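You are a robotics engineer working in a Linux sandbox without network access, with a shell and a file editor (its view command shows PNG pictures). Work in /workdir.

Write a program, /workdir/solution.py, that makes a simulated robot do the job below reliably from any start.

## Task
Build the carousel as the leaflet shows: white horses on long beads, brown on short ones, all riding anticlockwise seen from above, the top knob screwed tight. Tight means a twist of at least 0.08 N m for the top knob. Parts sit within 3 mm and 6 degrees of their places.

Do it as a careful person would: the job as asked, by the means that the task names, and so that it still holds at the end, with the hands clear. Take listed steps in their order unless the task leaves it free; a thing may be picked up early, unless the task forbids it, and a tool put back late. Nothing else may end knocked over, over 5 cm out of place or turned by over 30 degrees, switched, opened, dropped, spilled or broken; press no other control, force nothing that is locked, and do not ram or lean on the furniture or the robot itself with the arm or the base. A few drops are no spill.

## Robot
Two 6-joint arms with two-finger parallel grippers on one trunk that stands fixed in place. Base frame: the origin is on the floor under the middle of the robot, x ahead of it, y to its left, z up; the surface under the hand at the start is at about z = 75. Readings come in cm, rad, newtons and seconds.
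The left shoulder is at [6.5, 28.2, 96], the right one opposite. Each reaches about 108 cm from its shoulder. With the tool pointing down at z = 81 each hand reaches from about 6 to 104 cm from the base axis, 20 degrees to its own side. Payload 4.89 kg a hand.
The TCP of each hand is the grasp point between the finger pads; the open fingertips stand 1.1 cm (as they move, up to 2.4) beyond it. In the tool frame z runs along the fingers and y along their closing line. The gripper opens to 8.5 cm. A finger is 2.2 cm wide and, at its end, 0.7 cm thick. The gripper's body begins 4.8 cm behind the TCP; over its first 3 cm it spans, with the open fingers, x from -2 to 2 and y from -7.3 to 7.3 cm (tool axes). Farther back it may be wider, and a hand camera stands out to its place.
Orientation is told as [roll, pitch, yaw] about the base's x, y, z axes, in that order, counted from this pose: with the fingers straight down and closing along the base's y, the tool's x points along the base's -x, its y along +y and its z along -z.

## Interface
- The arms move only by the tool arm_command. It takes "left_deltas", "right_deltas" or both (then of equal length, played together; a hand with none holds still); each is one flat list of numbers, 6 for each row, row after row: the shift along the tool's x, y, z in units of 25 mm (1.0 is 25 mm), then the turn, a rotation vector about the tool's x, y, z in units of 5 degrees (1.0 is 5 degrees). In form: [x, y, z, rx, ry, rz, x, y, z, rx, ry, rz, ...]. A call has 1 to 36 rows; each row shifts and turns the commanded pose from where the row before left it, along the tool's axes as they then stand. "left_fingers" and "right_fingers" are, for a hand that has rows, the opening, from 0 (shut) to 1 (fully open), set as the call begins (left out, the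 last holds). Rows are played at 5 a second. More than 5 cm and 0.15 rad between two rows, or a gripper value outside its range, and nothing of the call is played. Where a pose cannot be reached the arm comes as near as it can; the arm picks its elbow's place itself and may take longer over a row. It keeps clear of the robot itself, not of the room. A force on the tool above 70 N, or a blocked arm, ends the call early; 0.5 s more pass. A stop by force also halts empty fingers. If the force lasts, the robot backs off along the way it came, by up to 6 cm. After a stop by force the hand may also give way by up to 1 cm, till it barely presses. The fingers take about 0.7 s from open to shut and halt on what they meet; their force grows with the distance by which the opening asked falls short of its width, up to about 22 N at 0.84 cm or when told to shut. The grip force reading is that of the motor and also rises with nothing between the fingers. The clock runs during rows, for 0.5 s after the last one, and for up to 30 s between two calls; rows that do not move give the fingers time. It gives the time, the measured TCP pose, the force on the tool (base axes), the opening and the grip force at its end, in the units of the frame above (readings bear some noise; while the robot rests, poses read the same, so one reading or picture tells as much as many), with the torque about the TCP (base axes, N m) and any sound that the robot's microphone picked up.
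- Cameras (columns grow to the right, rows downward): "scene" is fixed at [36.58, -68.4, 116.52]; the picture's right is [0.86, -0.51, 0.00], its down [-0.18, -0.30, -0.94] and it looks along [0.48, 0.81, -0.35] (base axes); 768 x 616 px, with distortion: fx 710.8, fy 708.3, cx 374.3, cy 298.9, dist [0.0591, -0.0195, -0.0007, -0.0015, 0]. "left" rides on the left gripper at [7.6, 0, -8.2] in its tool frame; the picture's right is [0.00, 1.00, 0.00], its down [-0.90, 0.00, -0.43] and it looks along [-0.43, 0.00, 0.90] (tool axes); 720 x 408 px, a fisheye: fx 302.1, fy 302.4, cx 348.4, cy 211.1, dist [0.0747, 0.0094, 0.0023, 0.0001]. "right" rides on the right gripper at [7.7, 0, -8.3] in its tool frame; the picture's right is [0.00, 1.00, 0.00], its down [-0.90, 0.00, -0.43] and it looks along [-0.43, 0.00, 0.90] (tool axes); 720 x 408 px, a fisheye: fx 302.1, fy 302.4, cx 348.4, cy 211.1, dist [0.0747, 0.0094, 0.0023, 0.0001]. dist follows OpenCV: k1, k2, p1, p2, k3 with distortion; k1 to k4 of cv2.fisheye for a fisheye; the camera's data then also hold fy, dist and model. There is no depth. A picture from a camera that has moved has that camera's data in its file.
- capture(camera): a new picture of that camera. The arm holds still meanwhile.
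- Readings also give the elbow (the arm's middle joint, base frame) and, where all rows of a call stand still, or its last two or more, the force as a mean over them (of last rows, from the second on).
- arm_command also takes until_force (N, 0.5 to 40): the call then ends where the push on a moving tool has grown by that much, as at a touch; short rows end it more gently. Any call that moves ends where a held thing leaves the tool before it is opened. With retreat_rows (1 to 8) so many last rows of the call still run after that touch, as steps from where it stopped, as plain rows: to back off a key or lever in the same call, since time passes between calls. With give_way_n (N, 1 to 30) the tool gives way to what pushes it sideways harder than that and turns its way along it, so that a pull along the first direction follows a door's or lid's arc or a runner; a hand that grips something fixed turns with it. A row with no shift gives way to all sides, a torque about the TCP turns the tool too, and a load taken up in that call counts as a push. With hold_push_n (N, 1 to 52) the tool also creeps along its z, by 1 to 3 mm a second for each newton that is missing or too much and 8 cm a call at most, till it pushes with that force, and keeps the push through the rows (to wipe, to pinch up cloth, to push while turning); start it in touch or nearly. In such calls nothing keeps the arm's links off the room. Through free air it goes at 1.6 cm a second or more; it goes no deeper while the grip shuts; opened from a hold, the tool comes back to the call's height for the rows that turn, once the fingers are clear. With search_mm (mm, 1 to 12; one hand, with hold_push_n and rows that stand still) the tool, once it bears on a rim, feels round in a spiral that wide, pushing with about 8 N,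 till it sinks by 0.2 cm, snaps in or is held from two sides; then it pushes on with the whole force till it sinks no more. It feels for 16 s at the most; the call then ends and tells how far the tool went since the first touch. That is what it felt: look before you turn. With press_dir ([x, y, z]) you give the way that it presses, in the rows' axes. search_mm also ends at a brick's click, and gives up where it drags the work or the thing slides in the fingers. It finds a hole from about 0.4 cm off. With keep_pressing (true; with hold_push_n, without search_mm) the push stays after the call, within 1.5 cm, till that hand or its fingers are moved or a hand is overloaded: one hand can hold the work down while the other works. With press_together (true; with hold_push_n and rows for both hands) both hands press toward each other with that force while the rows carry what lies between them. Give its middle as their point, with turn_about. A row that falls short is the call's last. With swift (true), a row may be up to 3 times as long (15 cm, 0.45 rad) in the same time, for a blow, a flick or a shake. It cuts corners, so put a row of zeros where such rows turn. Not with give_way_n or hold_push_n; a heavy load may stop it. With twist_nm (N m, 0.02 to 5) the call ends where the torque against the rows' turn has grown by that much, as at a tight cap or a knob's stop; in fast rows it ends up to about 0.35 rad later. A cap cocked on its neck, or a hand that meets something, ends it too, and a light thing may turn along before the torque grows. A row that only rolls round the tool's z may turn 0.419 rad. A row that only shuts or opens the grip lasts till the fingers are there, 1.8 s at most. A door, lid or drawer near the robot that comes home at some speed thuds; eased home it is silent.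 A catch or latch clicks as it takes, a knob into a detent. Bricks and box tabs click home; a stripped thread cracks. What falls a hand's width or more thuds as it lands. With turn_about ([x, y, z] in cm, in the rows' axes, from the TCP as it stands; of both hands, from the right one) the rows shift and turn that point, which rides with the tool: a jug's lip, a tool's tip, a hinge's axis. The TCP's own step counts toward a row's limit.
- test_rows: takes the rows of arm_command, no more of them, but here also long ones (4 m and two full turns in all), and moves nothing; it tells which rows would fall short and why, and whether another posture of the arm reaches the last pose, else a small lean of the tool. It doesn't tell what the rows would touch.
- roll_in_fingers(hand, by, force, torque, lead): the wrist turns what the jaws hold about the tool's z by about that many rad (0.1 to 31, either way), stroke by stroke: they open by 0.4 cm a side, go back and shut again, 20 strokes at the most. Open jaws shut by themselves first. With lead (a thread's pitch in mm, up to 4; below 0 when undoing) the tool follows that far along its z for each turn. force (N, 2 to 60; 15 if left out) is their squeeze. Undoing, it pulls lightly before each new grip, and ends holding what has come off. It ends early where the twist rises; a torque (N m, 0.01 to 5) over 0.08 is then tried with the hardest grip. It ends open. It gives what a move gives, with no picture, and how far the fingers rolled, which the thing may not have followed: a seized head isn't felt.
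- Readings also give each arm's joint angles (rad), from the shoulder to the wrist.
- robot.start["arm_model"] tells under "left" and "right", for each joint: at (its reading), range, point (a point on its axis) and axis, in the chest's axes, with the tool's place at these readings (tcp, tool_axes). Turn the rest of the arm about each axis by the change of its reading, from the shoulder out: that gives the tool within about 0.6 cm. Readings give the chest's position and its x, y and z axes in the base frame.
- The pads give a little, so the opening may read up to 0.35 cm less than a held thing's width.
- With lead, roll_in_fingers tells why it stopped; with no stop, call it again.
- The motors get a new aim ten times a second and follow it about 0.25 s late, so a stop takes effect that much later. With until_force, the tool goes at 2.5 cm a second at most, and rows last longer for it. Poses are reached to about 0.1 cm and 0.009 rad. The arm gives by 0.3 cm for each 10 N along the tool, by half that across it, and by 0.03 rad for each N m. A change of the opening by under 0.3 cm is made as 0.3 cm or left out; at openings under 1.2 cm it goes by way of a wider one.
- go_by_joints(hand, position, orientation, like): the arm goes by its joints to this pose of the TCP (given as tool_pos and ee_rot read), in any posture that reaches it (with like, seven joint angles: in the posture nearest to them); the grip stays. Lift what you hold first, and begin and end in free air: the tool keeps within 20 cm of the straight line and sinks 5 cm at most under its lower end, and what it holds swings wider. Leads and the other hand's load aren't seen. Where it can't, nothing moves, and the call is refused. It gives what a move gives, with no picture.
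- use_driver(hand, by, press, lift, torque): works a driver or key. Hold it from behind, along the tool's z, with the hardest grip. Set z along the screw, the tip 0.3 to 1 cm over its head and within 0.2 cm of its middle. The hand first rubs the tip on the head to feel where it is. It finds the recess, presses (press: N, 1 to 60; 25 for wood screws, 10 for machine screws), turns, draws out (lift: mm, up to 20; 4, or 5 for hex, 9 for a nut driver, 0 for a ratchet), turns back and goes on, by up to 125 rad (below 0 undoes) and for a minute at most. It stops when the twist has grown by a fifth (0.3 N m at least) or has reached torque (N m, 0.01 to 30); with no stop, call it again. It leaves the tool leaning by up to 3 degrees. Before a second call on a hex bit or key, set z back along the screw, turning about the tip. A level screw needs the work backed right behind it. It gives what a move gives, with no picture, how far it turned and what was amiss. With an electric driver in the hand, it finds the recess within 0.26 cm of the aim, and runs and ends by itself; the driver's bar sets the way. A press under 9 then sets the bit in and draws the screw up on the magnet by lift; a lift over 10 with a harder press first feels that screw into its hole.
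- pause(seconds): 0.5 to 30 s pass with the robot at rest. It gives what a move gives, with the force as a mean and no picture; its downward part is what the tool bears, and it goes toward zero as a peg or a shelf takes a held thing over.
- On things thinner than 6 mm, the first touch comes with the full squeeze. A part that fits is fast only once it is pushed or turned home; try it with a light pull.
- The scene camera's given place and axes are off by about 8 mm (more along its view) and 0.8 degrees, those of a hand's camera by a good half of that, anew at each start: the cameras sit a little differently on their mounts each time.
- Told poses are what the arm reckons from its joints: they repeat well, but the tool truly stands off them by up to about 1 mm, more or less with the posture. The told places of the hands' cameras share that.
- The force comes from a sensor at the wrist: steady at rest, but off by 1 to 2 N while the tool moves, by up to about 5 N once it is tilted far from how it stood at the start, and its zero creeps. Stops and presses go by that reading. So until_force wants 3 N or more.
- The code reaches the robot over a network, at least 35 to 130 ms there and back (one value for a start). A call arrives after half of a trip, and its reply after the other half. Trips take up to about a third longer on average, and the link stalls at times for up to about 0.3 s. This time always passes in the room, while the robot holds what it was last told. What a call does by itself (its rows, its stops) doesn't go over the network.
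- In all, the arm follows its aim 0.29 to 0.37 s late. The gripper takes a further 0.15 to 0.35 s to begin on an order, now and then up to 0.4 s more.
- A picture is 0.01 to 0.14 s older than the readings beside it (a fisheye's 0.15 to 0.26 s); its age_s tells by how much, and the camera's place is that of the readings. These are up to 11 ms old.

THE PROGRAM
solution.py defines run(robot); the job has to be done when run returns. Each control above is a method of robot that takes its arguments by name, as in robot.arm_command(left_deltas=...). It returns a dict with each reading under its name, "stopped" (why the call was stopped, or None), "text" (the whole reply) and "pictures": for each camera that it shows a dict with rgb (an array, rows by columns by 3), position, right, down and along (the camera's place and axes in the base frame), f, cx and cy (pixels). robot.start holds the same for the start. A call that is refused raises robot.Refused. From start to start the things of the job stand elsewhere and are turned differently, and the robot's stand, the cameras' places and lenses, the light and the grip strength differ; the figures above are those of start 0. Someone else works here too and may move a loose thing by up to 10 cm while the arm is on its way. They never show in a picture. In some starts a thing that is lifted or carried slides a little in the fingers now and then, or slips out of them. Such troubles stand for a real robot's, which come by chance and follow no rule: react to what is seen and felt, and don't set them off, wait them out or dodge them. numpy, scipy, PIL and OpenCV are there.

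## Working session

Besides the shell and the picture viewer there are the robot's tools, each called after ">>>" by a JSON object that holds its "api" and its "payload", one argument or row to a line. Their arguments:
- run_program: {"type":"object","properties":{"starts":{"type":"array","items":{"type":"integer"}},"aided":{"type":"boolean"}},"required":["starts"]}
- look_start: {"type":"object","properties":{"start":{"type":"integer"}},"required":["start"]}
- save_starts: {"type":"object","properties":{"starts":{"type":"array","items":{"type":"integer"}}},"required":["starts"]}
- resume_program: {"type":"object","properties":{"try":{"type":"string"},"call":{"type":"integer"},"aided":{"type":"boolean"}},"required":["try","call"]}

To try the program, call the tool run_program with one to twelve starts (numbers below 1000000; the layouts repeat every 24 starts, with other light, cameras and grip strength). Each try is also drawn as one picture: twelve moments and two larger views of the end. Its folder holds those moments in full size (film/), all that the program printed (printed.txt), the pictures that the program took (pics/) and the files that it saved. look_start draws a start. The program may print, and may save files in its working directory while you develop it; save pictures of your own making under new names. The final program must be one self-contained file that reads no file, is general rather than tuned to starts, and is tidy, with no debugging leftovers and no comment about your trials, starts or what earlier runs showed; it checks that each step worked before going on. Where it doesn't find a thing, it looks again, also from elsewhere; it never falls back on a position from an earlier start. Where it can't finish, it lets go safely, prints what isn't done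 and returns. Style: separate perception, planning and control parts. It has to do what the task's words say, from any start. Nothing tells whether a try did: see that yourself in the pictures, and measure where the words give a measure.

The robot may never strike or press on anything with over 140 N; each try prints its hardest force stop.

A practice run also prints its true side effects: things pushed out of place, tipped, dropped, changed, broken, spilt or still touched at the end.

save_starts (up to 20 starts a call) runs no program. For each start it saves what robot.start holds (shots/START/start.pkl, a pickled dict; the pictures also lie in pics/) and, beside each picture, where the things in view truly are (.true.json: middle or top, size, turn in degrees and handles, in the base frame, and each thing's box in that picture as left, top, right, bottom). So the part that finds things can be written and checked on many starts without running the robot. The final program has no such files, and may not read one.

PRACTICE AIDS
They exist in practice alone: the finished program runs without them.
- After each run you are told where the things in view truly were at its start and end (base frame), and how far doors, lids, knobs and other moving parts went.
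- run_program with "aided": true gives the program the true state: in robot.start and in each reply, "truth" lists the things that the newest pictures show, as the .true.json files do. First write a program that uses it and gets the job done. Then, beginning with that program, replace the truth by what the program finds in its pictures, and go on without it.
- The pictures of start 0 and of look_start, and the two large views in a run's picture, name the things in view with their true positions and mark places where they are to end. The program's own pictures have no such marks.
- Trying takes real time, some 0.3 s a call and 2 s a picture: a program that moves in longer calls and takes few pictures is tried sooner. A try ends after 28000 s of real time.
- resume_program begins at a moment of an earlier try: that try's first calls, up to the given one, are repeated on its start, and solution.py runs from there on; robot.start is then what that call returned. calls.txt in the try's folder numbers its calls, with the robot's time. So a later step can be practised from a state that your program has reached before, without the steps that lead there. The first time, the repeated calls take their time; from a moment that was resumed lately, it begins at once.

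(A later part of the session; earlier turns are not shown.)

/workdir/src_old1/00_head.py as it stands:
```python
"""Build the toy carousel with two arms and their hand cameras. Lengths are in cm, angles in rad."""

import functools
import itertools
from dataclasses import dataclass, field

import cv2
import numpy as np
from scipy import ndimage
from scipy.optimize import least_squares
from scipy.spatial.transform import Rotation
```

```bash
cd /workdir && cat src/00_head.py src/10_geometry.py src/20_kit.py
```

```text
"""Build the toy carousel with two arms and their hand cameras. Lengths are in cm, angles in rad."""

import contextlib
import functools
import itertools
from dataclasses import dataclass, field

import cv2
import numpy as np
from scipy import ndimage
from scipy.optimize import least_squares
from scipy.spatial.transform import Rotation
# =============================================================================
# GEOMETRY: frames, the kinematics of the arms and the shape of the gripper
# =============================================================================

RANDOM = np.random.default_rng(0)
UP = np.array([0.0, 0.0, 1.0])
SIDES = {"left": 1, "right": -1}
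TOOL_DOWN = np.diag([-1.0, 1.0, -1.0])

SHOULDER = np.array([6.0, 42.0, 96.0])
UPPER_ARM, FOREARM, WRIST_SIDE, WRIST_LINK, TOOL_LENGTH = 42.5, 39.2, 13.4, 10.0, 24.2
JOINT_LOW = np.array([-2.9, -1.6, 0.3, -1.1, 0.35, -3.02])
JOINT_HIGH = np.array([2.9, 1.9, 2.7, 4.7, 2.8, 3.02])
FULL_OPENING, PAD_HALF = 8.5, 1.1


def unit(v):
    return v / (np.linalg.norm(v, axis=-1, keepdims=True) + 1e-12)


def wrap(angle, period=2 * np.pi):
    return (angle + period / 2) % period - period / 2


def frame(position=(0.0, 0.0, 0.0), rotation=np.eye(3)):
    """Homogeneous transforms; leading axes of the arguments broadcast."""
    position, rotation = np.asarray(position, float), np.asarray(rotation, float)
    out = np.zeros(np.broadcast_shapes(position.shape[:-1], rotation.shape[:-2]) + (4, 4))
    out[..., :3, :3], out[..., :3, 3], out[..., 3, 3] = rotation, position, 1.0
    return out


def origin(pose):
    return pose[..., :3, 3]


def axis(pose, index):
    return pose[..., :3, index]


def inverse(pose):
    back = np.swapaxes(pose[..., :3, :3], -1, -2)
    return frame(-(back @ pose[..., :3, 3:])[..., 0], back)


def apply(pose, points):
    """Points (n, 3) seen from the outer frame of one pose or of many."""
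    return np.asarray(points, float) @ np.swapaxes(pose[..., :3, :3], -1, -2) + pose[..., None, :3, 3]


def shifted(pose, offset):
    return frame(origin(pose) + offset, pose[..., :3, :3])


def rotation_of(vector):
    vector = np.array(vector, float)
    return Rotation.from_rotvec(vector.reshape(-1, 3)).as_matrix().reshape(vector.shape + (3,))


def rotation_vector(rotation):
    return Rotation.from_matrix(rotation.reshape(-1, 3, 3)).as_rotvec().reshape(rotation.shape[:-1])


def about(direction, angle):
    return rotation_of(np.multiply.outer(angle, np.asarray(direction, float)))


def turned(pose, centre, rotation):
    """The pose after a rotation, given in base axes, about a point."""
    return frame(centre - rotation @ centre, rotation) @ pose


def swing_between(a, b):
    """The least rotation that takes direction a to direction b."""
    normal = np.cross(a, b)
    return rotation_of(unit(normal) * np.arctan2(np.linalg.norm(normal), a @ b))


def bearing(vector):
    return np.arctan2(vector[..., 1], vector[..., 0])


def angle_between(a, b):
    return np.arccos(np.clip((unit(a) * unit(b)).sum(-1), -1.0, 1.0))


def tool_rotation(azimuth, tilt):
    """Fingers closing level, camera toward the azimuth; a positive tilt points the fingers that way."""
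    return about(UP, azimuth) @ about((0, -1, 0), tilt) @ about(UP, np.pi) @ TOOL_DOWN


def arm_plane(side, first_joint):
    heading = -SIDES[side] * first_joint
    cos, sin, zero = np.cos(heading), np.sin(heading), np.zeros_like(heading)
    return np.stack([cos, sin, zero], -1), np.stack([-sin, cos, zero], -1) * SIDES[side]


def joints_for(side, tool):
    """Joint angles (elbow up) for tool poses, and how far they stay inside their ranges."""
    sign = SIDES[side]
    along = axis(tool, 2)
    wrist = origin(tool) - TOOL_LENGTH * along - SHOULDER * (1, sign, 1)
    offset = np.arcsin(np.minimum(1.0, WRIST_SIDE / np.linalg.norm(wrist[..., :2], axis=-1)))
    q1 = -sign * bearing(wrist) - offset
    ahead, outward = arm_plane(side, q1)
    pitch = np.arctan2(-(along * ahead).sum(-1), -along[..., 2])
    reach = (wrist * ahead).sum(-1) - WRIST_LINK * np.cos(pitch)
    height = wrist[..., 2] + WRIST_LINK * np.sin(pitch)
    bend = (reach ** 2 + height ** 2 - UPPER_ARM ** 2 - FOREARM ** 2) / (2 * UPPER_ARM * FOREARM)
    q3 = np.arccos(np.clip(bend, -1.0, 1.0))
    q2 = np.arctan2(reach, height) - np.arctan2(FOREARM * np.sin(q3), UPPER_ARM + FOREARM * np.cos(q3))
    q5 = np.pi / 2 + np.arcsin(np.clip((along * outward).sum(-1), -1.0, 1.0))
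    unrolled = np.sin(pitch)[..., None] * UP - np.cos(pitch)[..., None] * ahead
    q6 = -sign * np.arctan2((axis(tool, 0) * np.cross(along, unrolled)).sum(-1), (axis(tool, 0) * unrolled).sum(-1))
    joints = np.stack([q1, q2, q3, q2 + q3 - pitch, q5, q6], -1)
    return joints, np.minimum(joints - JOINT_LOW, JOINT_HIGH - joints).min(-1)


def arm_chain(side, joints):
    """Tool poses for joint angles, and the links as (start, end, radius)."""
    q1, q2, q3, q4, q5, q6 = (joints[..., i:i + 1] for i in range(6))
    ahead, outward = arm_plane(side, q1[..., 0])
    shoulder = SHOULDER * (1, SIDES[side], 1) + 0 * ahead
    elbow = shoulder + UPPER_ARM * (np.sin(q2) * ahead + np.cos(q2) * UP)
    forearm_end = elbow + FOREARM * (np.sin(q2 + q3) * ahead + np.cos(q2 + q3) * UP)
    pitch = q2 + q3 - q4
    link = np.cos(pitch) * ahead - np.sin(pitch) * UP
    along = -(np.sin(pitch) * ahead + np.cos(pitch) * UP) * np.sin(q5) - outward * np.cos(q5)
    across = -link * np.cos(q6) + SIDES[side] * np.cross(along, link) * np.sin(q6)
    knee = forearm_end - WRIST_SIDE * outward
    wrist = knee + WRIST_LINK * link
    tool = frame(wrist + TOOL_LENGTH * along, np.stack([across, np.cross(along, across), along], -1))
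    links = [(elbow - 13.8 * outward, elbow, 5.5), (elbow, forearm_end, 4.0),
             (forearm_end + 2 * outward, knee, 4.0), (knee - link, wrist + link, 4.0)]
    return tool, links


def straight(start, goal, step=4.0, turn=0.12):
    """Evenly spaced poses on the straight way from start (left out) to goal."""
    shift = origin(goal) - origin(start)
    spin = rotation_vector(goal[:3, :3] @ start[:3, :3].T)
    count = max(1, int(np.ceil(max(np.linalg.norm(shift) / step, np.linalg.norm(spin) / turn))))
    share = np.arange(1, count + 1)[:, None] / count
    return frame(origin(start) + share * shift, rotation_of(share * spin) @ start[:3, :3])


def circling(start, centre, angle, turn=0.06):
    """Poses that carry start round the vertical through centre."""
    count = max(1, int(np.ceil(abs(angle) / turn)))
    return turned(start, centre, about(UP, angle * np.arange(1, count + 1) / count))


def swinging(side, start, goal, step=4.0, turn=0.135):
    """Poses from start (left out) to goal with all joints moving evenly."""
    first, last = joints_for(side, start)[0], joints_for(side, goal)[0]
    fine = arm_chain(side, np.linspace(first, last, 41))[0]
    shifts = np.linalg.norm(np.diff(origin(fine), axis=0), axis=1)
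    spins = np.linalg.norm(rotation_vector((inverse(fine[:-1]) @ fine[1:])[:, :3, :3]), axis=1)
    count = max(1, int(np.ceil(40 * max(shifts.max() / step, spins.max() / turn))))
    return arm_chain(side, np.linspace(first, last, count + 1)[1:])[0]


def fingertip(opening):
    """How far the fingertips stand beyond the TCP."""
    return np.sqrt(5.71 ** 2 - (opening / 2 - 0.49) ** 2) - 3.2


def balls_along(start, end, radius, margin, half_width=0.0):
    """Balls (x, y, z, radius + margin) that fill a bar of the tool, which may be wide along x."""
    start, end = np.array(start, float), np.array(end, float)
    line = np.linspace(start, end, 2 + int(np.linalg.norm(end - start) / (0.45 + 0.6 * radius)))
    spread = max(0.0, half_width - radius)
    across = np.linspace(-spread, spread, 1 + int(np.ceil(2 * spread / (0.5 + 0.6 * radius))))
    return [(x + dx, y, z, radius + margin) for x, y, z in line for dx in across]


@functools.lru_cache(maxsize=64)
def gripper_balls(opening):
    half, tip = opening / 2, fingertip(opening)
    pin = (0, np.interp(opening, (2, 5), (5.9, 6.3)), np.interp(opening, (2, 5, 8.5), (-6.4, -7.2, -8.4)))
    finger = [(x, half + y, tip, 0.1) for x in (-PAD_HALF, PAD_HALF) for y in (0, 0.7)]
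    finger += balls_along((0, half + 0.35, tip - 0.35), (0, half + 0.35, tip - 3.4), 0.35, 0.1, PAD_HALF)
    finger += balls_along((0, half + 0.7, tip - 1.2), (0, half + 0.7, tip - 3.6), 0.6, 0.15)
    finger += balls_along((0, half + 0.9, tip - 4.45), (0, half + 2.3, tip - 4.45), 0.75, 0.2, 1.35)
    finger += balls_along((0, 1.27, -7.7), (0, half + 0.8, tip - 4.6), 0.6, 0.2, 1.95)
    finger += balls_along((0, half + 2.5, tip - 4.8), pin, 0.7, 0.25, 1.5)
    finger += balls_along(pin, (0, 3.5, -9.5), 1.3, 0.3)
    body = balls_along((0, -1.6, -5.6), (0, 1.6, -5.6), 0.8, 0.2, 1.6)
    body += balls_along((0, -2.4, -8.2), (0, 2.4, -8.2), 2.0, 0.3)
    body += balls_along((0, 0, -11.5), (0, 0, -24), 3.95, 0.4)
    body += balls_along((-4.3, 0, -9.3), (-4.3, 0, -10.8), 2.0, 0.3)
    body += balls_along((3.7, 0, -12), (7, 0, -10.5), 0.7, 0.2)
    body += balls_along((8.1, -0.7, -9.7), (8.1, 0.7, -9.7), 1.5, 0.3)
    body += [(x, y, z, 0.35) for x, z in ((8.8, -8.15), (6.2, -9.2), (7.6, -11.3), (9.9, -10.2)) for y in (-1.4, 0, 1.4)]
    finger = np.array(finger)
    return np.vstack([finger, finger * (1, -1, 1, 1), body])
# =============================================================================
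# THE KIT: shapes of the parts and of the board that they come on
# =============================================================================

TABLE_TOP, BOARD_TOP = 75.0, 75.9
BOARD_LOW, BOARD_HIGH = np.array([-24.0, -40.0]), np.array([10.0, 40.0])
SPINDLE_TOP, SOCKET_FLOOR, SOCKET_TOP = 18.2, 0.8, 2.2
SOCKETS = frame(rotation=about(UP, np.radians([0, 90, 180, 270]))) @ frame((5.2, 0, 0))


class Solid:
    """An anticlockwise profile, swept round z as (r, z) or, given a thickness, drawn out along y as (x, z)."""
    CELL = 0.02

    def __init__(self, colour, profile, thickness=None, at=(0, 0, 0)):
        self.colour, self.thickness, self.at = colour, thickness, np.array(at, float)
        self.profile = np.array(profile, float)
        self.corner, self.far_corner = self.profile.min(0) - self.CELL, self.profile.max(0) + self.CELL
        mask = np.zeros(((self.far_corner - self.corner) / self.CELL).astype(int)[::-1] + 2, np.uint8)
        cv2.fillPoly(mask, [np.round((self.profile - self.corner) / self.CELL).astype(np.int32)], 1)
        self.field = (ndimage.distance_transform_edt(1 - mask) - ndimage.distance_transform_edt(mask)).T * self.CELL
        (x0, z0), (x1, z1) = self.profile.min(0), self.profile.max(0)
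        self.low = self.at + ((x0, -thickness / 2, z0) if thickness else (-x1, -x1, z0))
        self.high = self.at + ((x1, thickness / 2, z1) if thickness else (x1, x1, z1))

    def distance(self, points):
        x, y, z = np.moveaxis(points - self.at, -1, 0)
        flat = np.stack([x if self.thickness else np.hypot(x, y), z], -1)
        inner = np.clip(flat, self.corner, self.far_corner)
        cell = ((inner - self.corner) / self.CELL + 0.5).astype(int)
        depth = self.field[cell[..., 0], cell[..., 1]]
        beside = np.abs(y) - self.thickness / 2 if self.thickness else np.full(x.shape, -np.inf)
        outside = ((flat - inner) ** 2).sum(-1) + np.maximum(depth, 0) ** 2 + np.maximum(beside, 0) ** 2
        return np.sqrt(outside) + np.minimum(np.maximum(depth, beside), 0)

    def edges(self, eye, spacing):
        """Points where an outline may lie as seen from eye, with tangents and outward normals: (n, 3, 3)."""
        found = []
        lifted = np.insert(self.profile, 1, 0.0, axis=1)
        runs = np.roll(lifted, -1, 0) - lifted
        normals = unit(np.cross((0, 1, 0), runs))
        sideways = np.array([0.0, 1.0, 0.0])
        for start, run, normal, before in zip(lifted, runs, normals, np.roll(normals, 1, 0)):
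            count = int(np.ceil(np.linalg.norm(run) / spacing))
            line = start + run * (np.arange(count)[:, None] + 0.5) / count
            convex = before @ run < 0
            if self.thickness:
                found += [(p + side * self.thickness / 2, run, normal + side) for side in (sideways, -sideways) for p in line]
                ys = np.linspace(-0.35, 0.35, 1 + int(self.thickness / spacing)) * self.thickness
                found += [(start + y * sideways, sideways, normal + before) for y in ys if convex]
                continue
            if convex and start[0] > 0:
                turns = about(UP, np.linspace(0, 2 * np.pi, int(np.clip(6.3 * start[0] / spacing, 14, 90)), endpoint=False))
                found += list(np.array([start, sideways, normal + before]) @ turns.transpose(0, 2, 1))
            view = eye - self.at
            grazing = (normal @ start - normal[2] * view[2]) / (normal[0] * np.hypot(*view[:2]) + 1e-9)
            if normal[0] > 0.1 and abs(run[2]) > 0.25 and abs(grazing) < 1:
                for turn in about(UP, bearing(view) + np.arccos(grazing) * np.array([1, -1])):
                    found += [np.array([p, run, normal]) @ turn.T for p in line]
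        found = np.array(found)
        found[:, 0] += self.at
        return found


def tube(colour, bore, radius, bottom, top, chamfer=0.0, at=(0, 0, 0)):
    rim = [(radius, bottom), (radius, top)]
    if chamfer:
        rim = [(radius - chamfer, bottom), (radius, bottom + chamfer), (radius, top - chamfer), (radius - chamfer, top)]
    return Solid(colour, [(bore, bottom), *rim, (bore, top)], at=at)


def horse(colour):
    rear = [(-2.22, 0), (-1.5, 0), (-1.15, 1.5), (-0.44, 1.5), (-0.44, 3.3), (-1.8, 3.45), (-2.22, 3.4)]
    front = [(0.44, 1.5), (1.15, 1.5), (1.4, 0), (2.1, 0), (2.2, 3.0), (2.4, 4.0), (3.2, 3.9), (3.2, 4.4),
             (2.3, 5.2), (2.0, 5.6), (1.67, 5.2), (1.35, 3.93), (0.8, 3.3), (0.44, 3.3)]
    flank = [(-0.6, 1.5), (0.6, 1.5), (0.6, 3.3), (-0.6, 3.3)]
    tail = [(-2.9, 1.25), (-2.43, 2.3), (-2.1, 3.4), (-2.62, 3.25), (-2.92, 2.1)]
    return ([Solid(colour, rear, 1.5), Solid(colour, front, 1.5)]
            + [Solid(colour, plate, 0.3, (0, y, 0)) for plate in (flank, tail) for y in (-0.6, 0.6)])


@dataclass
class Pinch:
    """A way to hold a part: the point between the pads and the part's width there."""
    centre: tuple
    width: float
    closing: tuple = None       # None: any line across a round part
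    floor: float = 0.0          # the pads stay above this height on the part
    depth: float = 1.0          # from the fingertips to the centre
    cost: float = 0.0


@dataclass(eq=False)
class Kind:
    """A shape with z along its hole and the origin at its foot."""
    name: str
    solids: list
    pinches: list = field(default_factory=list)
    count: int = 1
    period: float = 0.0         # the turn about z that leaves it looking the same; 0 if any does
    reversible: bool = False    # the same either way up

    def __post_init__(self):
        self.low, self.high = np.min([s.low for s in self.solids], 0), np.max([s.high for s in self.solids], 0)
        self.middle, self.height = (self.low + self.high) / 2, self.high[2]
        self.radius = np.linalg.norm(self.high - self.middle)
        self.colour, self.round = self.solids[0].colour, not self.solids[0].thickness

    def distance(self, points):
        return np.min([solid.distance(points) for solid in self.solids], 0)

    def skin(self):
        """Points strewn over the surface."""
        points = RANDOM.uniform(self.low - 0.05, self.high + 0.05, (60000, 3))
        return points[np.abs(self.distance(points)) < 0.04][:900]

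    def resting(self, step):
        """Poses, a step of yaw apart, in which the part can rest on level ground with its middle over the origin."""
        stances = [(frame(-self.middle * (1, 1, 0)), self.period or step)]
        for roll in [] if self.high[0] > 4 else [np.pi / 2] if self.round else [np.pi / 2, -np.pi / 2]:
            lying = frame(self.high[1] * UP, about((1, 0, 0), roll)) @ frame(-self.middle)
            stances.append((lying, np.pi if self.reversible else 2 * np.pi))
        return np.concatenate([frame(rotation=about(UP, np.arange(0, span - 1e-6, step))) @ pose for pose, span in stances])

    def turn_between(self, a, b):
        """How far two poses differ in rotation, leaving out turns that change nothing."""
        tilt = angle_between(axis(a, 2), axis(b, 2))
        spin = bearing(b[:3, :3].T @ swing_between(axis(a, 2), axis(b, 2)) @ axis(a, 0))
        return max(min(tilt, np.pi - tilt) if self.reversible else tilt, abs(wrap(spin, self.period)) if self.period else 0)


HORSE_PINCHES = [Pinch((-0.35, 0, 1.1), 5.1, closing=(1, 0, 0), depth=0.1), Pinch((0, 0, 2.4), 1.5, closing=(0, 1, 0))]
BASE = Kind("base", [tube("blue", 0, 6.0, 0, 1.85), tube("wood", 0, 0.5, 2.0, 17.1), tube("steel", 0, 0.3, 17.0, SPINDLE_TOP, 0.1)])
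DECK = Kind("deck", [tube("yellow", 0.56, 7.5, 0, SOCKET_FLOOR), tube("yellow", 0.56, 1.6, 0.5, 3.4)]
            + [tube("wood", 0.44, 0.9, SOCKET_FLOOR, SOCKET_TOP, at=at) for at in origin(SOCKETS)],
            [Pinch((0, 0, 2.4), 3.2, floor=0.9)], period=np.pi / 2)
COLUMN = Kind("column", [tube("teal", 0.58, 1.35, 0, 8.4)], [Pinch((0, 0, 4.2), 2.7), Pinch((0, 0, 6.8), 2.7)],
              reversible=True)
POLE = Kind("pole", [tube("gold", 0, 0.4, 0, 10.6, 0.08)], count=4, reversible=True,
            pinches=[Pinch((0, 0, 5.0), 0.8), Pinch((0, 0, 7.0), 0.8, cost=0.3), Pinch((0, 0, 9.2), 0.8, cost=0.8)])
LONG_BEAD = Kind("long bead", [tube("red", 0.48, 0.9, 0, 3.0, 0.07)], [Pinch((0, 0, 1.8), 1.8)], count=2, reversible=True)
SHORT_BEAD = Kind("short bead", [tube("purple", 0.48, 0.9, 0, 1.4, 0.07)], [Pinch((0, 0, 0.9), 1.8)], count=2, reversible=True)
WHITE_HORSE = Kind("white horse", horse("white"), HORSE_PINCHES, count=2, period=2 * np.pi)
BROWN_HORSE = Kind("brown horse", horse("brown"), HORSE_PINCHES, count=2, period=2 * np.pi)
CANOPY = Kind("canopy", [Solid("striped", [(1.4, 0), (7.7, 0), (7.7, 1.33), (1.4, 2.85)]),
                         tube("wood", 0.56, 1.4, 1.2, 4.35)], [Pinch((0, 0, 3.7), 2.8, floor=2.8)])
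KNOB = Kind("knob", [Solid("gold", [(0, 0), (0.9, 0), (0.9, 1.0), (1.4, 1.5), (1.4, 2.5), (0.15, 3.8), (0, 3.8)])],
            [Pinch((0, 0, 2.0), 2.8)])
LOOSE_KINDS = [DECK, CANOPY, COLUMN, POLE, WHITE_HORSE, BROWN_HORSE, KNOB, LONG_BEAD, SHORT_BEAD]

OUTLINE = Kind("finished carousel", [tube("yellow", 0, 7.5, 2.2, 14.2), tube("wood", 0, 1.4, 0, SPINDLE_TOP)])
HOLDER = Kind("pole holder", [tube("wood", 0.44, 1.0, 0, 1.8)])
STOP = Kind("stop", [tube("wood", 0, 0.6, 0, 1.3)])
PEG = Kind("peg", [tube("wood", 0, 0.4, 0, 0.9)])
RAILS = Kind("rails", [Solid("wood", [(x, 0), (x + 0.6, 0), (x + 0.6, 0.6), (x, 0.6)], 4.5) for x in (-1.4, 0.8)])
SHEET = Kind("sheet", [Solid("white", [(0, -0.55), (0.26, -0.7), (14.9, 25.15), (14.64, 25.3)], 42)])
LEAFLET = Kind("leaflet on its stand", [Solid("white", [(-0.1, -1), (16, -1), (16, 25.5), (14.6, 25.5), (-0.1, -0.5)], 43)])
FIXTURES = ([(HOLDER, -11, y) for y in (10, 15, 20, 25)] + [(PEG, -11, y) for y in (31, -10, -15, -20, -25)]
            + [(STOP, x, y) for x in (-4.8, 4.8) for y in (-4.8, 4.8)]
            + [(RAILS, x, y) for x in (-3.1, 5.0) for y in (-13, 13)] + [(LEAFLET, 15, 0)])


@dataclass
class Mating:
    """How a part goes on. Heights are above the base's foot."""
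    seat: float             # of the part's foot when it is home
    entry: float            # where it meets the spindle, a socket or a pole
    mouth: float = 0.0      # the lower end of its hole, above its own foot
    lead: float = 0.7       # how far it goes in before it is surely guided
    tilts: tuple = (25, 62)  # of the tool, in degrees: the camera sees down the hole and the hand clears the shaft


MATINGS = {
    DECK: Mating(2.2, SPINDLE_TOP, lead=1.8, tilts=(48, 62)),
    COLUMN: Mating(5.6, SPINDLE_TOP, lead=1.8, tilts=(28, 62)),
    POLE: Mating(3.0, 4.4, tilts=(14, 62)),
    LONG_BEAD: Mating(4.4, 13.6, tilts=(36, 62)),
    SHORT_BEAD: Mating(4.4, 13.6, tilts=(36, 62)),
    WHITE_HORSE: Mating(5.9, 13.6, mouth=1.5, tilts=(36, 62)),
    BROWN_HORSE: Mating(4.3, 13.6, mouth=1.5, tilts=(36, 62)),
    CANOPY: Mating(12.8, SPINDLE_TOP, mouth=1.2, lead=1.8),
    KNOB: Mating(17.9, SPINDLE_TOP, lead=0.15),
}
STACKS = [(POLE, LONG_BEAD, WHITE_HORSE), (POLE, SHORT_BEAD, BROWN_HORSE)] * 2


@dataclass(eq=False)
class Thing:
    kind: Kind
    pose: np.ndarray
    loose: bool = True

    @property
    def middle(self):
        return apply(self.pose, [self.kind.middle])[0]

    @property
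    def upright(self):
        return self.pose[2, 2] > 0.9

    def distance(self, points):
        return self.kind.distance(apply(inverse(self.pose), points))


class World:
    """What is known of the table: the board's place, every thing's pose and how far the carousel is built."""

    def __init__(self, base):
        self.board, self.base = base, Thing(BASE, base, loose=False)
        self.things = [self.base] + [Thing(kind, base @ frame((x, y, 0)), loose=False) for kind, x, y in FIXTURES]
        self.carousel, self.stacks = [self.base], [[] for _ in SOCKETS]

    @property
    def centre(self):
        return origin(self.base.pose)

    @property
    def deck(self):
        return self.of(DECK, loose=False)[0]

    def of(self, kind, loose=True):
        return [t for t in self.things if t.kind is kind and t.loose == loose]

    def socket(self, index):
        """A socket's place at the height of the base's foot, with x pointing outward."""
        return shifted(self.deck.pose @ SOCKETS[index], UP * (BOARD_TOP - self.deck.pose[2, 3]))

    def seat(self, kind, socket=None):
        """The pose of a part that is home; at a socket it faces anticlockwise."""
        foot = self.base.pose if socket is None else self.socket(socket)
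        return foot @ frame(MATINGS[kind].seat * UP, about(UP, np.pi / 2))

    def mount(self, thing, socket):
        thing.loose = False
        self.carousel.append(thing)
        if socket is not None:
            self.stacks[socket].append(thing)

    def unmount(self, thing, socket):
        thing.loose = True
        self.carousel.remove(thing)
        if socket is not None:
            self.stacks[socket].remove(thing)

    def move_carousel(self, shift=(0, 0, 0), turn=0.0):
        motion = shifted(turned(np.eye(4), self.centre, about(UP, turn)), np.multiply(shift, (1, 1, 0)))
        for thing in self.carousel:
            thing.pose = motion @ thing.pose

    @contextlib.contextmanager
    def turned_by(self, turn):
        """For a while, the world as it would be after a turn of the deck."""
        self.move_carousel(turn=turn)
        yield
        self.move_carousel(turn=-turn)

    def off_board(self, points):
        """Signed level distance of points from the board's outline."""
        local = apply(inverse(self.board), points)[..., :2]
        return np.maximum(BOARD_LOW - local, local - BOARD_HIGH).max(-1)

    def ground(self, points):
        """The height of what a loose part would rest on at these points."""
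        radius, top = (7.5, MATINGS[DECK].seat + SOCKET_FLOOR) if self.of(DECK, loose=False) else (6.0, 1.85)
        on_carousel = np.linalg.norm((points - self.centre)[..., :2], axis=-1) < radius
        return np.where(self.off_board(points) < 0, BOARD_TOP + top * on_carousel, TABLE_TOP)
```

```bash
cd /workdir && cat src/30_camera.py src/35_fit.py
```

```text
# =============================================================================
# PERCEPTION: pictures, the camera's mount and colours
# =============================================================================

LENS_RADIUS = 365
WORK_AREA = np.stack(np.meshgrid(np.arange(64, 97, 0.7), np.arange(-36, 37, 0.7), [BOARD_TOP]), -1).reshape(-1, 3)
COLOURS = {  # ranges of hue (degrees), saturation and brightness
    "blue": ((112, 134), (0.5, 9), (-9, 9)),
    "teal": ((148, 166), (0.65, 9), (-9, 9)),
    "purple": ((30, 56), (0.3, 9), (-9, 9)),
    "red": ((-39, -25), (0.7, 9), (-9, 9)),
    "brown": ((-58, -46), (0.45, 1.0), (-9, -0.35)),
    "wood": ((-72, -58), (0.3, 0.75), (-0.65, 9)),
    "gold": ((-78, -63), (0.7, 9), (-9, 9)),
    "yellow": ((-87, -79), (1.0, 9), (-9, 9)),
    "white": ((-90, -50), (0.095, 0.2), (-0.3, 9)),
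    "steel": ((-180, 180), (0.001, 0.3), (-9, 9)),
}


class View:
    """A picture of a hand's fisheye camera, with the pose of the hand that took it."""

    def __init__(self, picture, tool, opening, mount=np.eye(4)):
        self.rgb, self.tool, self.opening = np.asarray(picture["rgb"]), tool, opening
        self.focal, self.centre = np.array([picture["f"], picture["fy"]]), np.array([picture["cx"], picture["cy"]])
        self.lens = np.r_[1.0, picture["dist"][:4]]
        axes = Rotation.from_matrix(np.stack([picture["right"], picture["down"], picture["along"]], 1))
        self.told = frame(picture["position"], axes.as_matrix())
        self.camera = self.told @ mount
        self.gripper = gripper_balls(opening)
        self.gripper = self.gripper[self.gripper[:, 0] < 2.5]
        self.shades = {}

    @property
    def eye(self):
        return origin(self.camera)

    def bent(self, angle):
        return angle * np.polynomial.polynomial.polyval(angle ** 2, self.lens)

    def project(self, points):
        local = (points - self.eye) @ self.camera[:3, :3]
        across = np.hypot(local[..., 0], local[..., 1]) + 1e-9
        scale = self.bent(np.arctan2(across, local[..., 2])) / across
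        return self.centre + self.focal * local[..., :2] * scale[..., None]

    def local_rays(self, pixels):
        flat = (pixels - self.centre) / self.focal
        angles = np.linspace(0, 1.6, 2000)
        angle = np.interp(np.linalg.norm(flat, axis=-1), self.bent(angles), angles)[..., None]
        return np.concatenate([unit(flat) * np.sin(angle), np.cos(angle)], -1)

    def in_frame(self, pixels):
        inside = ((pixels > 1) & (pixels < np.array(self.rgb.shape[1::-1]) - 2)).all(-1)
        return inside & (np.linalg.norm(pixels - self.centre, axis=-1) < LENS_RADIUS)

    def behind_fingers(self, points):
        """Which of the points (n, 3) the hand hides."""
        centres = apply(self.tool, self.gripper[:, :3]) - self.eye
        reach = np.linalg.norm(points - self.eye, axis=1)[:, None]
        along = np.minimum(unit(points - self.eye) @ centres.T, reach)
        gaps = (centres ** 2).sum(1) - 2 * along * (unit(points - self.eye) @ centres.T) + along ** 2
        return (gaps < self.gripper[:, 3] ** 2).any(1)

    def clear(self):
        """Mask of the pixels that show the room and not the hand or the lens's rim."""
        pixels = np.stack(np.meshgrid(np.arange(self.rgb.shape[1]), np.arange(self.rgb.shape[0])), -1)
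        mask = self.in_frame(pixels).astype(np.uint8)
        centres = apply(self.tool, self.gripper[:, :3])
        sizes = 1.15 * self.focal[0] * self.gripper[:, 3] / np.linalg.norm(centres - self.eye, axis=1)
        for (u, v), size in zip(np.clip(self.project(centres), -2000, 2000), sizes):
            cv2.circle(mask, (int(u), int(v)), int(size + 1), 0, -1)
        return mask

    def lookup(self, points):
        """Flat indices of the pixels nearest to points, and which of them are in clear view."""
        pixels = np.clip(self.project(points) + 0.5, 0, np.array(self.rgb.shape[1::-1]) - 1).astype(np.int32)
        index = pixels[..., 1] * self.rgb.shape[1] + pixels[..., 0]
        return index, self.clear.ravel()[index] > 0

    def tints(self):
        """Brightness, red-green and blue-yellow of each pixel, as log ratios to the board's colour."""
        logs = np.log(cv2.GaussianBlur(self.rgb.astype(np.float32), (0, 0), 0.8) + 12)
        tints = logs @ np.array([[1 / 3, 1, -0.5], [1 / 3, -1, -0.5], [1 / 3, 0, 1]], np.float32)
        index, seen = self.lookup(WORK_AREA)
        values = tints.reshape(-1, 3)[index[seen]] if seen.sum() > 50 else tints[self.clear > 0]
        trials = values[::len(values) // 200 + 1]
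        near = (np.abs(trials[:, None] - values[None, ::4]) < (0.25, 0.05, 0.05)).all(2)
        greyness = np.exp(-np.maximum(0, -0.25 - trials[:, 2]) * 5 - np.maximum(0, -0.1 - trials[:, 1]) * 20)
        return tints - np.median(values[::4][near[np.argmax(near.sum(1) * greyness)]], axis=0)

    def shade(self, colour):
        """How well each pixel matches a colour, from 0 to 1."""
        if colour == "striped":
            return np.maximum(self.shade("red"), self.shade("white"))
        if colour not in self.shades:
            brightness, a, b = np.moveaxis(self.tints, -1, 0)
            saturation = np.hypot(a, b) + 1e-3
            hues, saturations, brightnesses = COLOURS[colour]
            ramps = ((np.degrees(np.arctan2(b, a)), hues, 2.5 + 1.5 / saturation),
                     (np.log(saturation), np.log(saturations, dtype=np.float32), 0.45), (brightness, brightnesses, 0.25))
            self.shades[colour] = np.prod([np.clip(1 + np.minimum(value - low, high - value) / soft, 0, 1)
                                           for value, (low, high), soft in ramps], 0)
        return self.shades[colour]

    def slopes(self):
        smooth = cv2.GaussianBlur(self.rgb.astype(np.float32), (0, 0), 0.6)
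        return cv2.Scharr(smooth, -1, 1, 0, scale=1 / 32), cv2.Scharr(smooth, -1, 0, 1, scale=1 / 32)


def find_mount(views):
    """How a camera truly sits against its told pose, from features matched between its pictures."""
    features = []
    for view in views:
        grey = cv2.createCLAHE(2.0, (6, 4)).apply(cv2.cvtColor(view.rgb, cv2.COLOR_RGB2GRAY))
        sift = cv2.SIFT_create(1500, contrastThreshold=0.02, enable_precise_upscale=True)
        points, marks = sift.detectAndCompute(grey, cv2.erode(view.clear, np.ones((25, 25), np.uint8)))
        features.append((view.local_rays(np.array([p.pt for p in points])), np.sqrt(marks / marks.sum(1, keepdims=True))))
    pairs, rays = [], []
    for i, j in itertools.combinations(range(len(views)), 2):
        likeness = features[i][1] @ features[j][1].T
        best, ranked = likeness.argmax(1), np.sort(likeness, 1)
        good = (likeness.argmax(0)[best] == np.arange(len(best))) & (1 - ranked[:, -1] < 0.7 * (1 - ranked[:, -2]))
        pairs += [(i, j)] * good.sum()
        rays += list(zip(features[i][0][good], features[j][0][best[good]]))
    pairs, rays, told = np.array(pairs), np.array(rays), np.array([view.told for view in views])

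    def mount(x):
        return frame(x[:3], rotation_of(x[3:]))

    def misses(x):
        cameras = (told @ mount(x))[pairs]
        lines = np.einsum("nkij,nkj->nki", cameras[..., :3, :3], rays)
        normals = np.cross((origin(cameras[:, 1]) - origin(cameras[:, 0]))[:, None], lines)
        return views[0].focal[0] * (normals[:, 0] * lines[:, 1]).sum(1) / np.sqrt((normals ** 2).sum((1, 2)))

    x, usual = np.zeros(6), np.repeat([1.0, 0.02], 3)
    for scale, cut in ((3, 15), (1, 4), (0.4, 2)):
        kept = np.abs(misses(x)) < cut
        x = least_squares(lambda x: np.r_[misses(x)[kept], 0.4 * x / usual], x, loss="cauchy", f_scale=scale, x_scale=usual).x
    return mount(x)
# =============================================================================
# PERCEPTION: fitting a part's shape to the edges in pictures
# =============================================================================

def pierced(solids, pose, eye, points, near, far, depth):
    """Which rays from eye through points go deeper than depth into a solid, between near and far beyond the points."""
    points, eye = apply(inverse(pose), points), apply(inverse(pose), [eye])
    rays = unit(points - eye) + 1e-9
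    hit = np.zeros(len(points), bool)
    for solid in solids:
        ends = np.sort([(solid.low - points) / rays, (solid.high - points) / rays], axis=0)
        first, last = np.maximum(ends[0].max(1), near), np.minimum(ends[1].min(1), far)
        rows = np.nonzero((first < last) & ~hit)[0]
        if len(rows):
            steps = np.linspace(first[rows], last[rows], 3 + min(int((last - first)[rows].max() / 0.12), 60), axis=1)
            hit[rows] = (solid.distance(points[rows, None] + steps[..., None] * rays[rows, None]) < -depth).any(1)
    return hit


def unhidden(view, thing, points, others):
    """Which points of a thing are in the picture, with neither the hand nor another thing before them."""
    seen = view.in_frame(view.project(points)) & ~view.behind_fingers(points)
    for other in others:
        lines = np.array([thing.middle, other.middle]) - view.eye
        cones = np.arcsin(np.minimum(1.0, (thing.kind.radius, other.kind.radius) / np.linalg.norm(lines, axis=1)))
        if other is not thing and seen.any() and (angle_between(*lines) < cones.sum() or cones.max() > 1.5):
            reach = np.linalg.norm(points[seen] - view.eye, axis=1)
            seen[seen] = ~pierced(other.kind.solids, other.pose, view.eye, points[seen], -reach, -0.3, -0.03)
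    return seen


@dataclass
class Trace:
    """Places on a part's edges as one view shows them, each with the nearby edges of the picture."""
    pixels: np.ndarray
    normals: np.ndarray
    outer: np.ndarray       # on the outline against another colour
    levers: np.ndarray      # pixels along the normal for each unit of the pose's six freedoms
    offsets: np.ndarray     # of the picture's edges along the normal
    weights: np.ndarray


def visible_edges(view, thing, others):
    """Points, tangents and outward directions of the edges in view; their colours, and which are outlines."""
    eye = apply(inverse(thing.pose), [view.eye])[0]
    spacing = 3.5 * np.linalg.norm(eye - thing.kind.middle) / view.focal[0]
    parts = [solid.edges(eye, spacing) for solid in thing.kind.solids]
    colours = np.repeat([solid.colour for solid in thing.kind.solids], [len(part) for part in parts])
    edges = np.concatenate(parts)
    points, tangents, outward = apply(thing.pose, edges[:, 0]), *(unit(edges[:, i]) @ thing.pose[:3, :3].T for i in (1, 2))
    across = np.cross(tangents, unit(points - view.eye))
    seen = (np.linalg.norm(across, axis=1) > 0.3) & unhidden(view, thing, points, others)
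    across = unit(across) * np.sign((across * outward).sum(1))[:, None]
    seen[seen] = ~pierced(thing.kind.solids, thing.pose, view.eye, points[seen], -99, -0.1, 0.035)
    outer = seen.copy()
    for colour in set(colours):
        alike, rows = [s for s in thing.kind.solids if s.colour == colour], np.nonzero(seen & (colours == colour))[0]
        beside = edges[rows, 0] + 0.2 * unit(edges[rows, 2])
        seen[rows] = np.min([solid.distance(beside) for solid in alike], 0) > 0.16
        close, far = (pierced(alike, thing.pose, view.eye, points[rows] + gap * across[rows], -99, 99, 0.0)
                      for gap in (0.035, 0.7 * spacing))
        outer[rows] = ~far
        seen[rows] &= far | ~close
    return points[seen], across[seen], colours[seen], outer[seen]


def trace(view, thing, others, pivot, spread, wide):
    points, across, colours, outer = visible_edges(view, thing, others)
    if len(points) < 4:
        return None
    pixels = view.project(points)
    rates = (view.project(points[:, None] + 0.01 * np.eye(3)) - pixels[:, None]) / 0.01
    tangents = unit(np.einsum("ni,nij->nj", np.cross(across, points - view.eye), rates))
    normals = tangents[:, ::-1] * (1, -1)
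    normals *= np.sign(np.einsum("ni,nij,nj->n", across, rates, normals))[:, None]
    pull = np.einsum("nij,nj->ni", rates, normals)
    levers = np.c_[pull @ pivot[:3, :3], np.cross(points - origin(pivot), pull) @ pivot[:3, :3]] * spread

    reach = int(np.clip(2.7 * np.linalg.norm(levers, axis=1).max() * wide, 3, 50)) + 3
    steps = np.arange(-reach, reach + 0.1, 0.5)
    spots = (pixels[:, None] + steps[:, None] * normals[:, None]).astype(np.float32)
    slopes = np.stack([cv2.remap(image, spots, None, cv2.INTER_CUBIC) for image in view.slopes], -1)
    steep, askew = (((slopes * way[:, None, None]).sum(-1) ** 2).sum(-1) for way in (normals, tangents))
    slope = np.sqrt(steep)
    shade = np.zeros_like(slope)
    for colour in set(colours):
        shade[colours == colour] = cv2.remap(view.shade(colour), spots[colours == colour], None, cv2.INTER_LINEAR)
    inside = np.maximum(np.roll(shade, 3, 1), np.roll(shade, 6, 1))
    outside = np.minimum(np.roll(shade, -4, 1), np.roll(shade, -7, 1))
    fitting = np.where(outer[:, None], (0.12 + 0.88 * inside) * (1 - 0.6 * outside), 0.05 + 0.45 * np.maximum(inside, outside))
    before, after = np.roll(slope, 1, 1), np.roll(slope, -1, 1)
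    peak = (slope > before) & (slope >= after) & (np.abs(steps) <= reach - 3)
    weights = peak * fitting * steep / (steep + 25) * np.clip(1.2 - 2 * askew / (steep + 1), 0, 1)
    offsets = steps + 0.25 * (after - before) / np.maximum(2 * slope - before - after, 1e-6)
    best = np.argsort(-weights, 1)[:, :6]
    return Trace(pixels, normals, outer, levers, np.take_along_axis(offsets, best, 1), np.take_along_axis(weights, best, 1))


def best_shift(traces, start, wide):
    """The change of pose, in units of its spread, that lays the traces best on the picture's edges."""
    levers, offsets, weights = (np.concatenate([getattr(t, name) for t in traces]) for name in ("levers", "offsets", "weights"))
    worth = min(1.0, 80 / len(levers))

    def matches(shifts, blur, rows=slice(None)):
        return weights[rows] * np.exp(-0.5 * ((offsets[rows] - ((shifts - start) @ levers[rows].T)[..., None]) / blur) ** 2)

    def scores(shifts, blur, rows=slice(None)):
        return matches(shifts, blur, rows).max(2).mean(1) * len(levers) * worth - 0.5 * (shifts ** 2).sum(1)

    blur, shifts = 1.3, start[None]
    if wide:
        blur = max(1.3, 0.3 * np.median(np.linalg.norm(levers, axis=1)))
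        trials = 1.2 * RANDOM.normal(size=(900, 6)) * np.abs(levers).any(0)
        shifts = np.vstack([start, trials[np.argsort(-scores(trials, blur, slice(None, None, len(levers) // 200 + 1)))[:12]]])
    for blur in np.geomspace(blur, 0.7, 10):
        shares = matches(shifts, blur)
        shares *= worth / blur ** 2 / (0.35 + shares.sum(2, keepdims=True))
        stiffness = np.einsum("sn,ni,nj->sij", shares.sum(2), levers, levers, optimize=True) + np.eye(6)
        pull = (shares * (offsets + (levers @ start)[:, None])).sum(2) @ levers
        shifts = np.linalg.solve(stiffness, pull[..., None])[..., 0]
    best = np.argmax(scores(shifts, 0.9))
    return shifts[best], np.linalg.inv(stiffness[best])


@dataclass
class Fit:
    pose: np.ndarray
    support: float = 0.0    # share of the part's visible edges that the pictures bear out
    seen: float = 0.0       # how much of its edges is in view
    doubt: np.ndarray = None  # DEV

    def __str__(self):  # DEV
        return f"[sup {self.support:.2f} n {self.seen:.0f}]"  # DEV


def fit(thing, views, others, pivot, spread):
    """The pose near the thing's own that suits the views; spread is its freedom along and about the pivot's axes."""
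    trial, shift = Thing(thing.kind, thing.pose), np.zeros(6)
    others = [other for other in others if other is not thing]
    for wide in (True, False, False):
        traces = [t for t in (trace(view, trial, others, pivot, spread, wide) for view in views) if t]
        if not traces:
            return Fit(thing.pose)
        last, (shift, doubt) = shift, best_shift(traces, shift, wide)
        trial.pose = pivot @ frame((shift * spread)[:3], rotation_of((shift * spread)[3:])) @ inverse(pivot) @ thing.pose
        if not wide and max(np.abs(t.levers @ (shift - last)).max() for t in traces) < 0.7:
            break
    outer = np.concatenate([t.outer for t in traces])
    misses = np.concatenate([t.offsets - (t.levers @ (shift - last))[:, None] for t in traces])
    strengths = np.minimum(1.0, np.concatenate([t.weights for t in traces]) / np.where(outer, 0.5, 0.25)[:, None])
    hits, counts = (strengths * np.exp(-(misses / 1.3) ** 4)).max(1), np.where(outer, 1.0, 0.5)
    return Fit(trial.pose, hits @ counts / (counts.sum() + 2), counts.sum(), np.sqrt(np.diag(doubt)) * spread)
```

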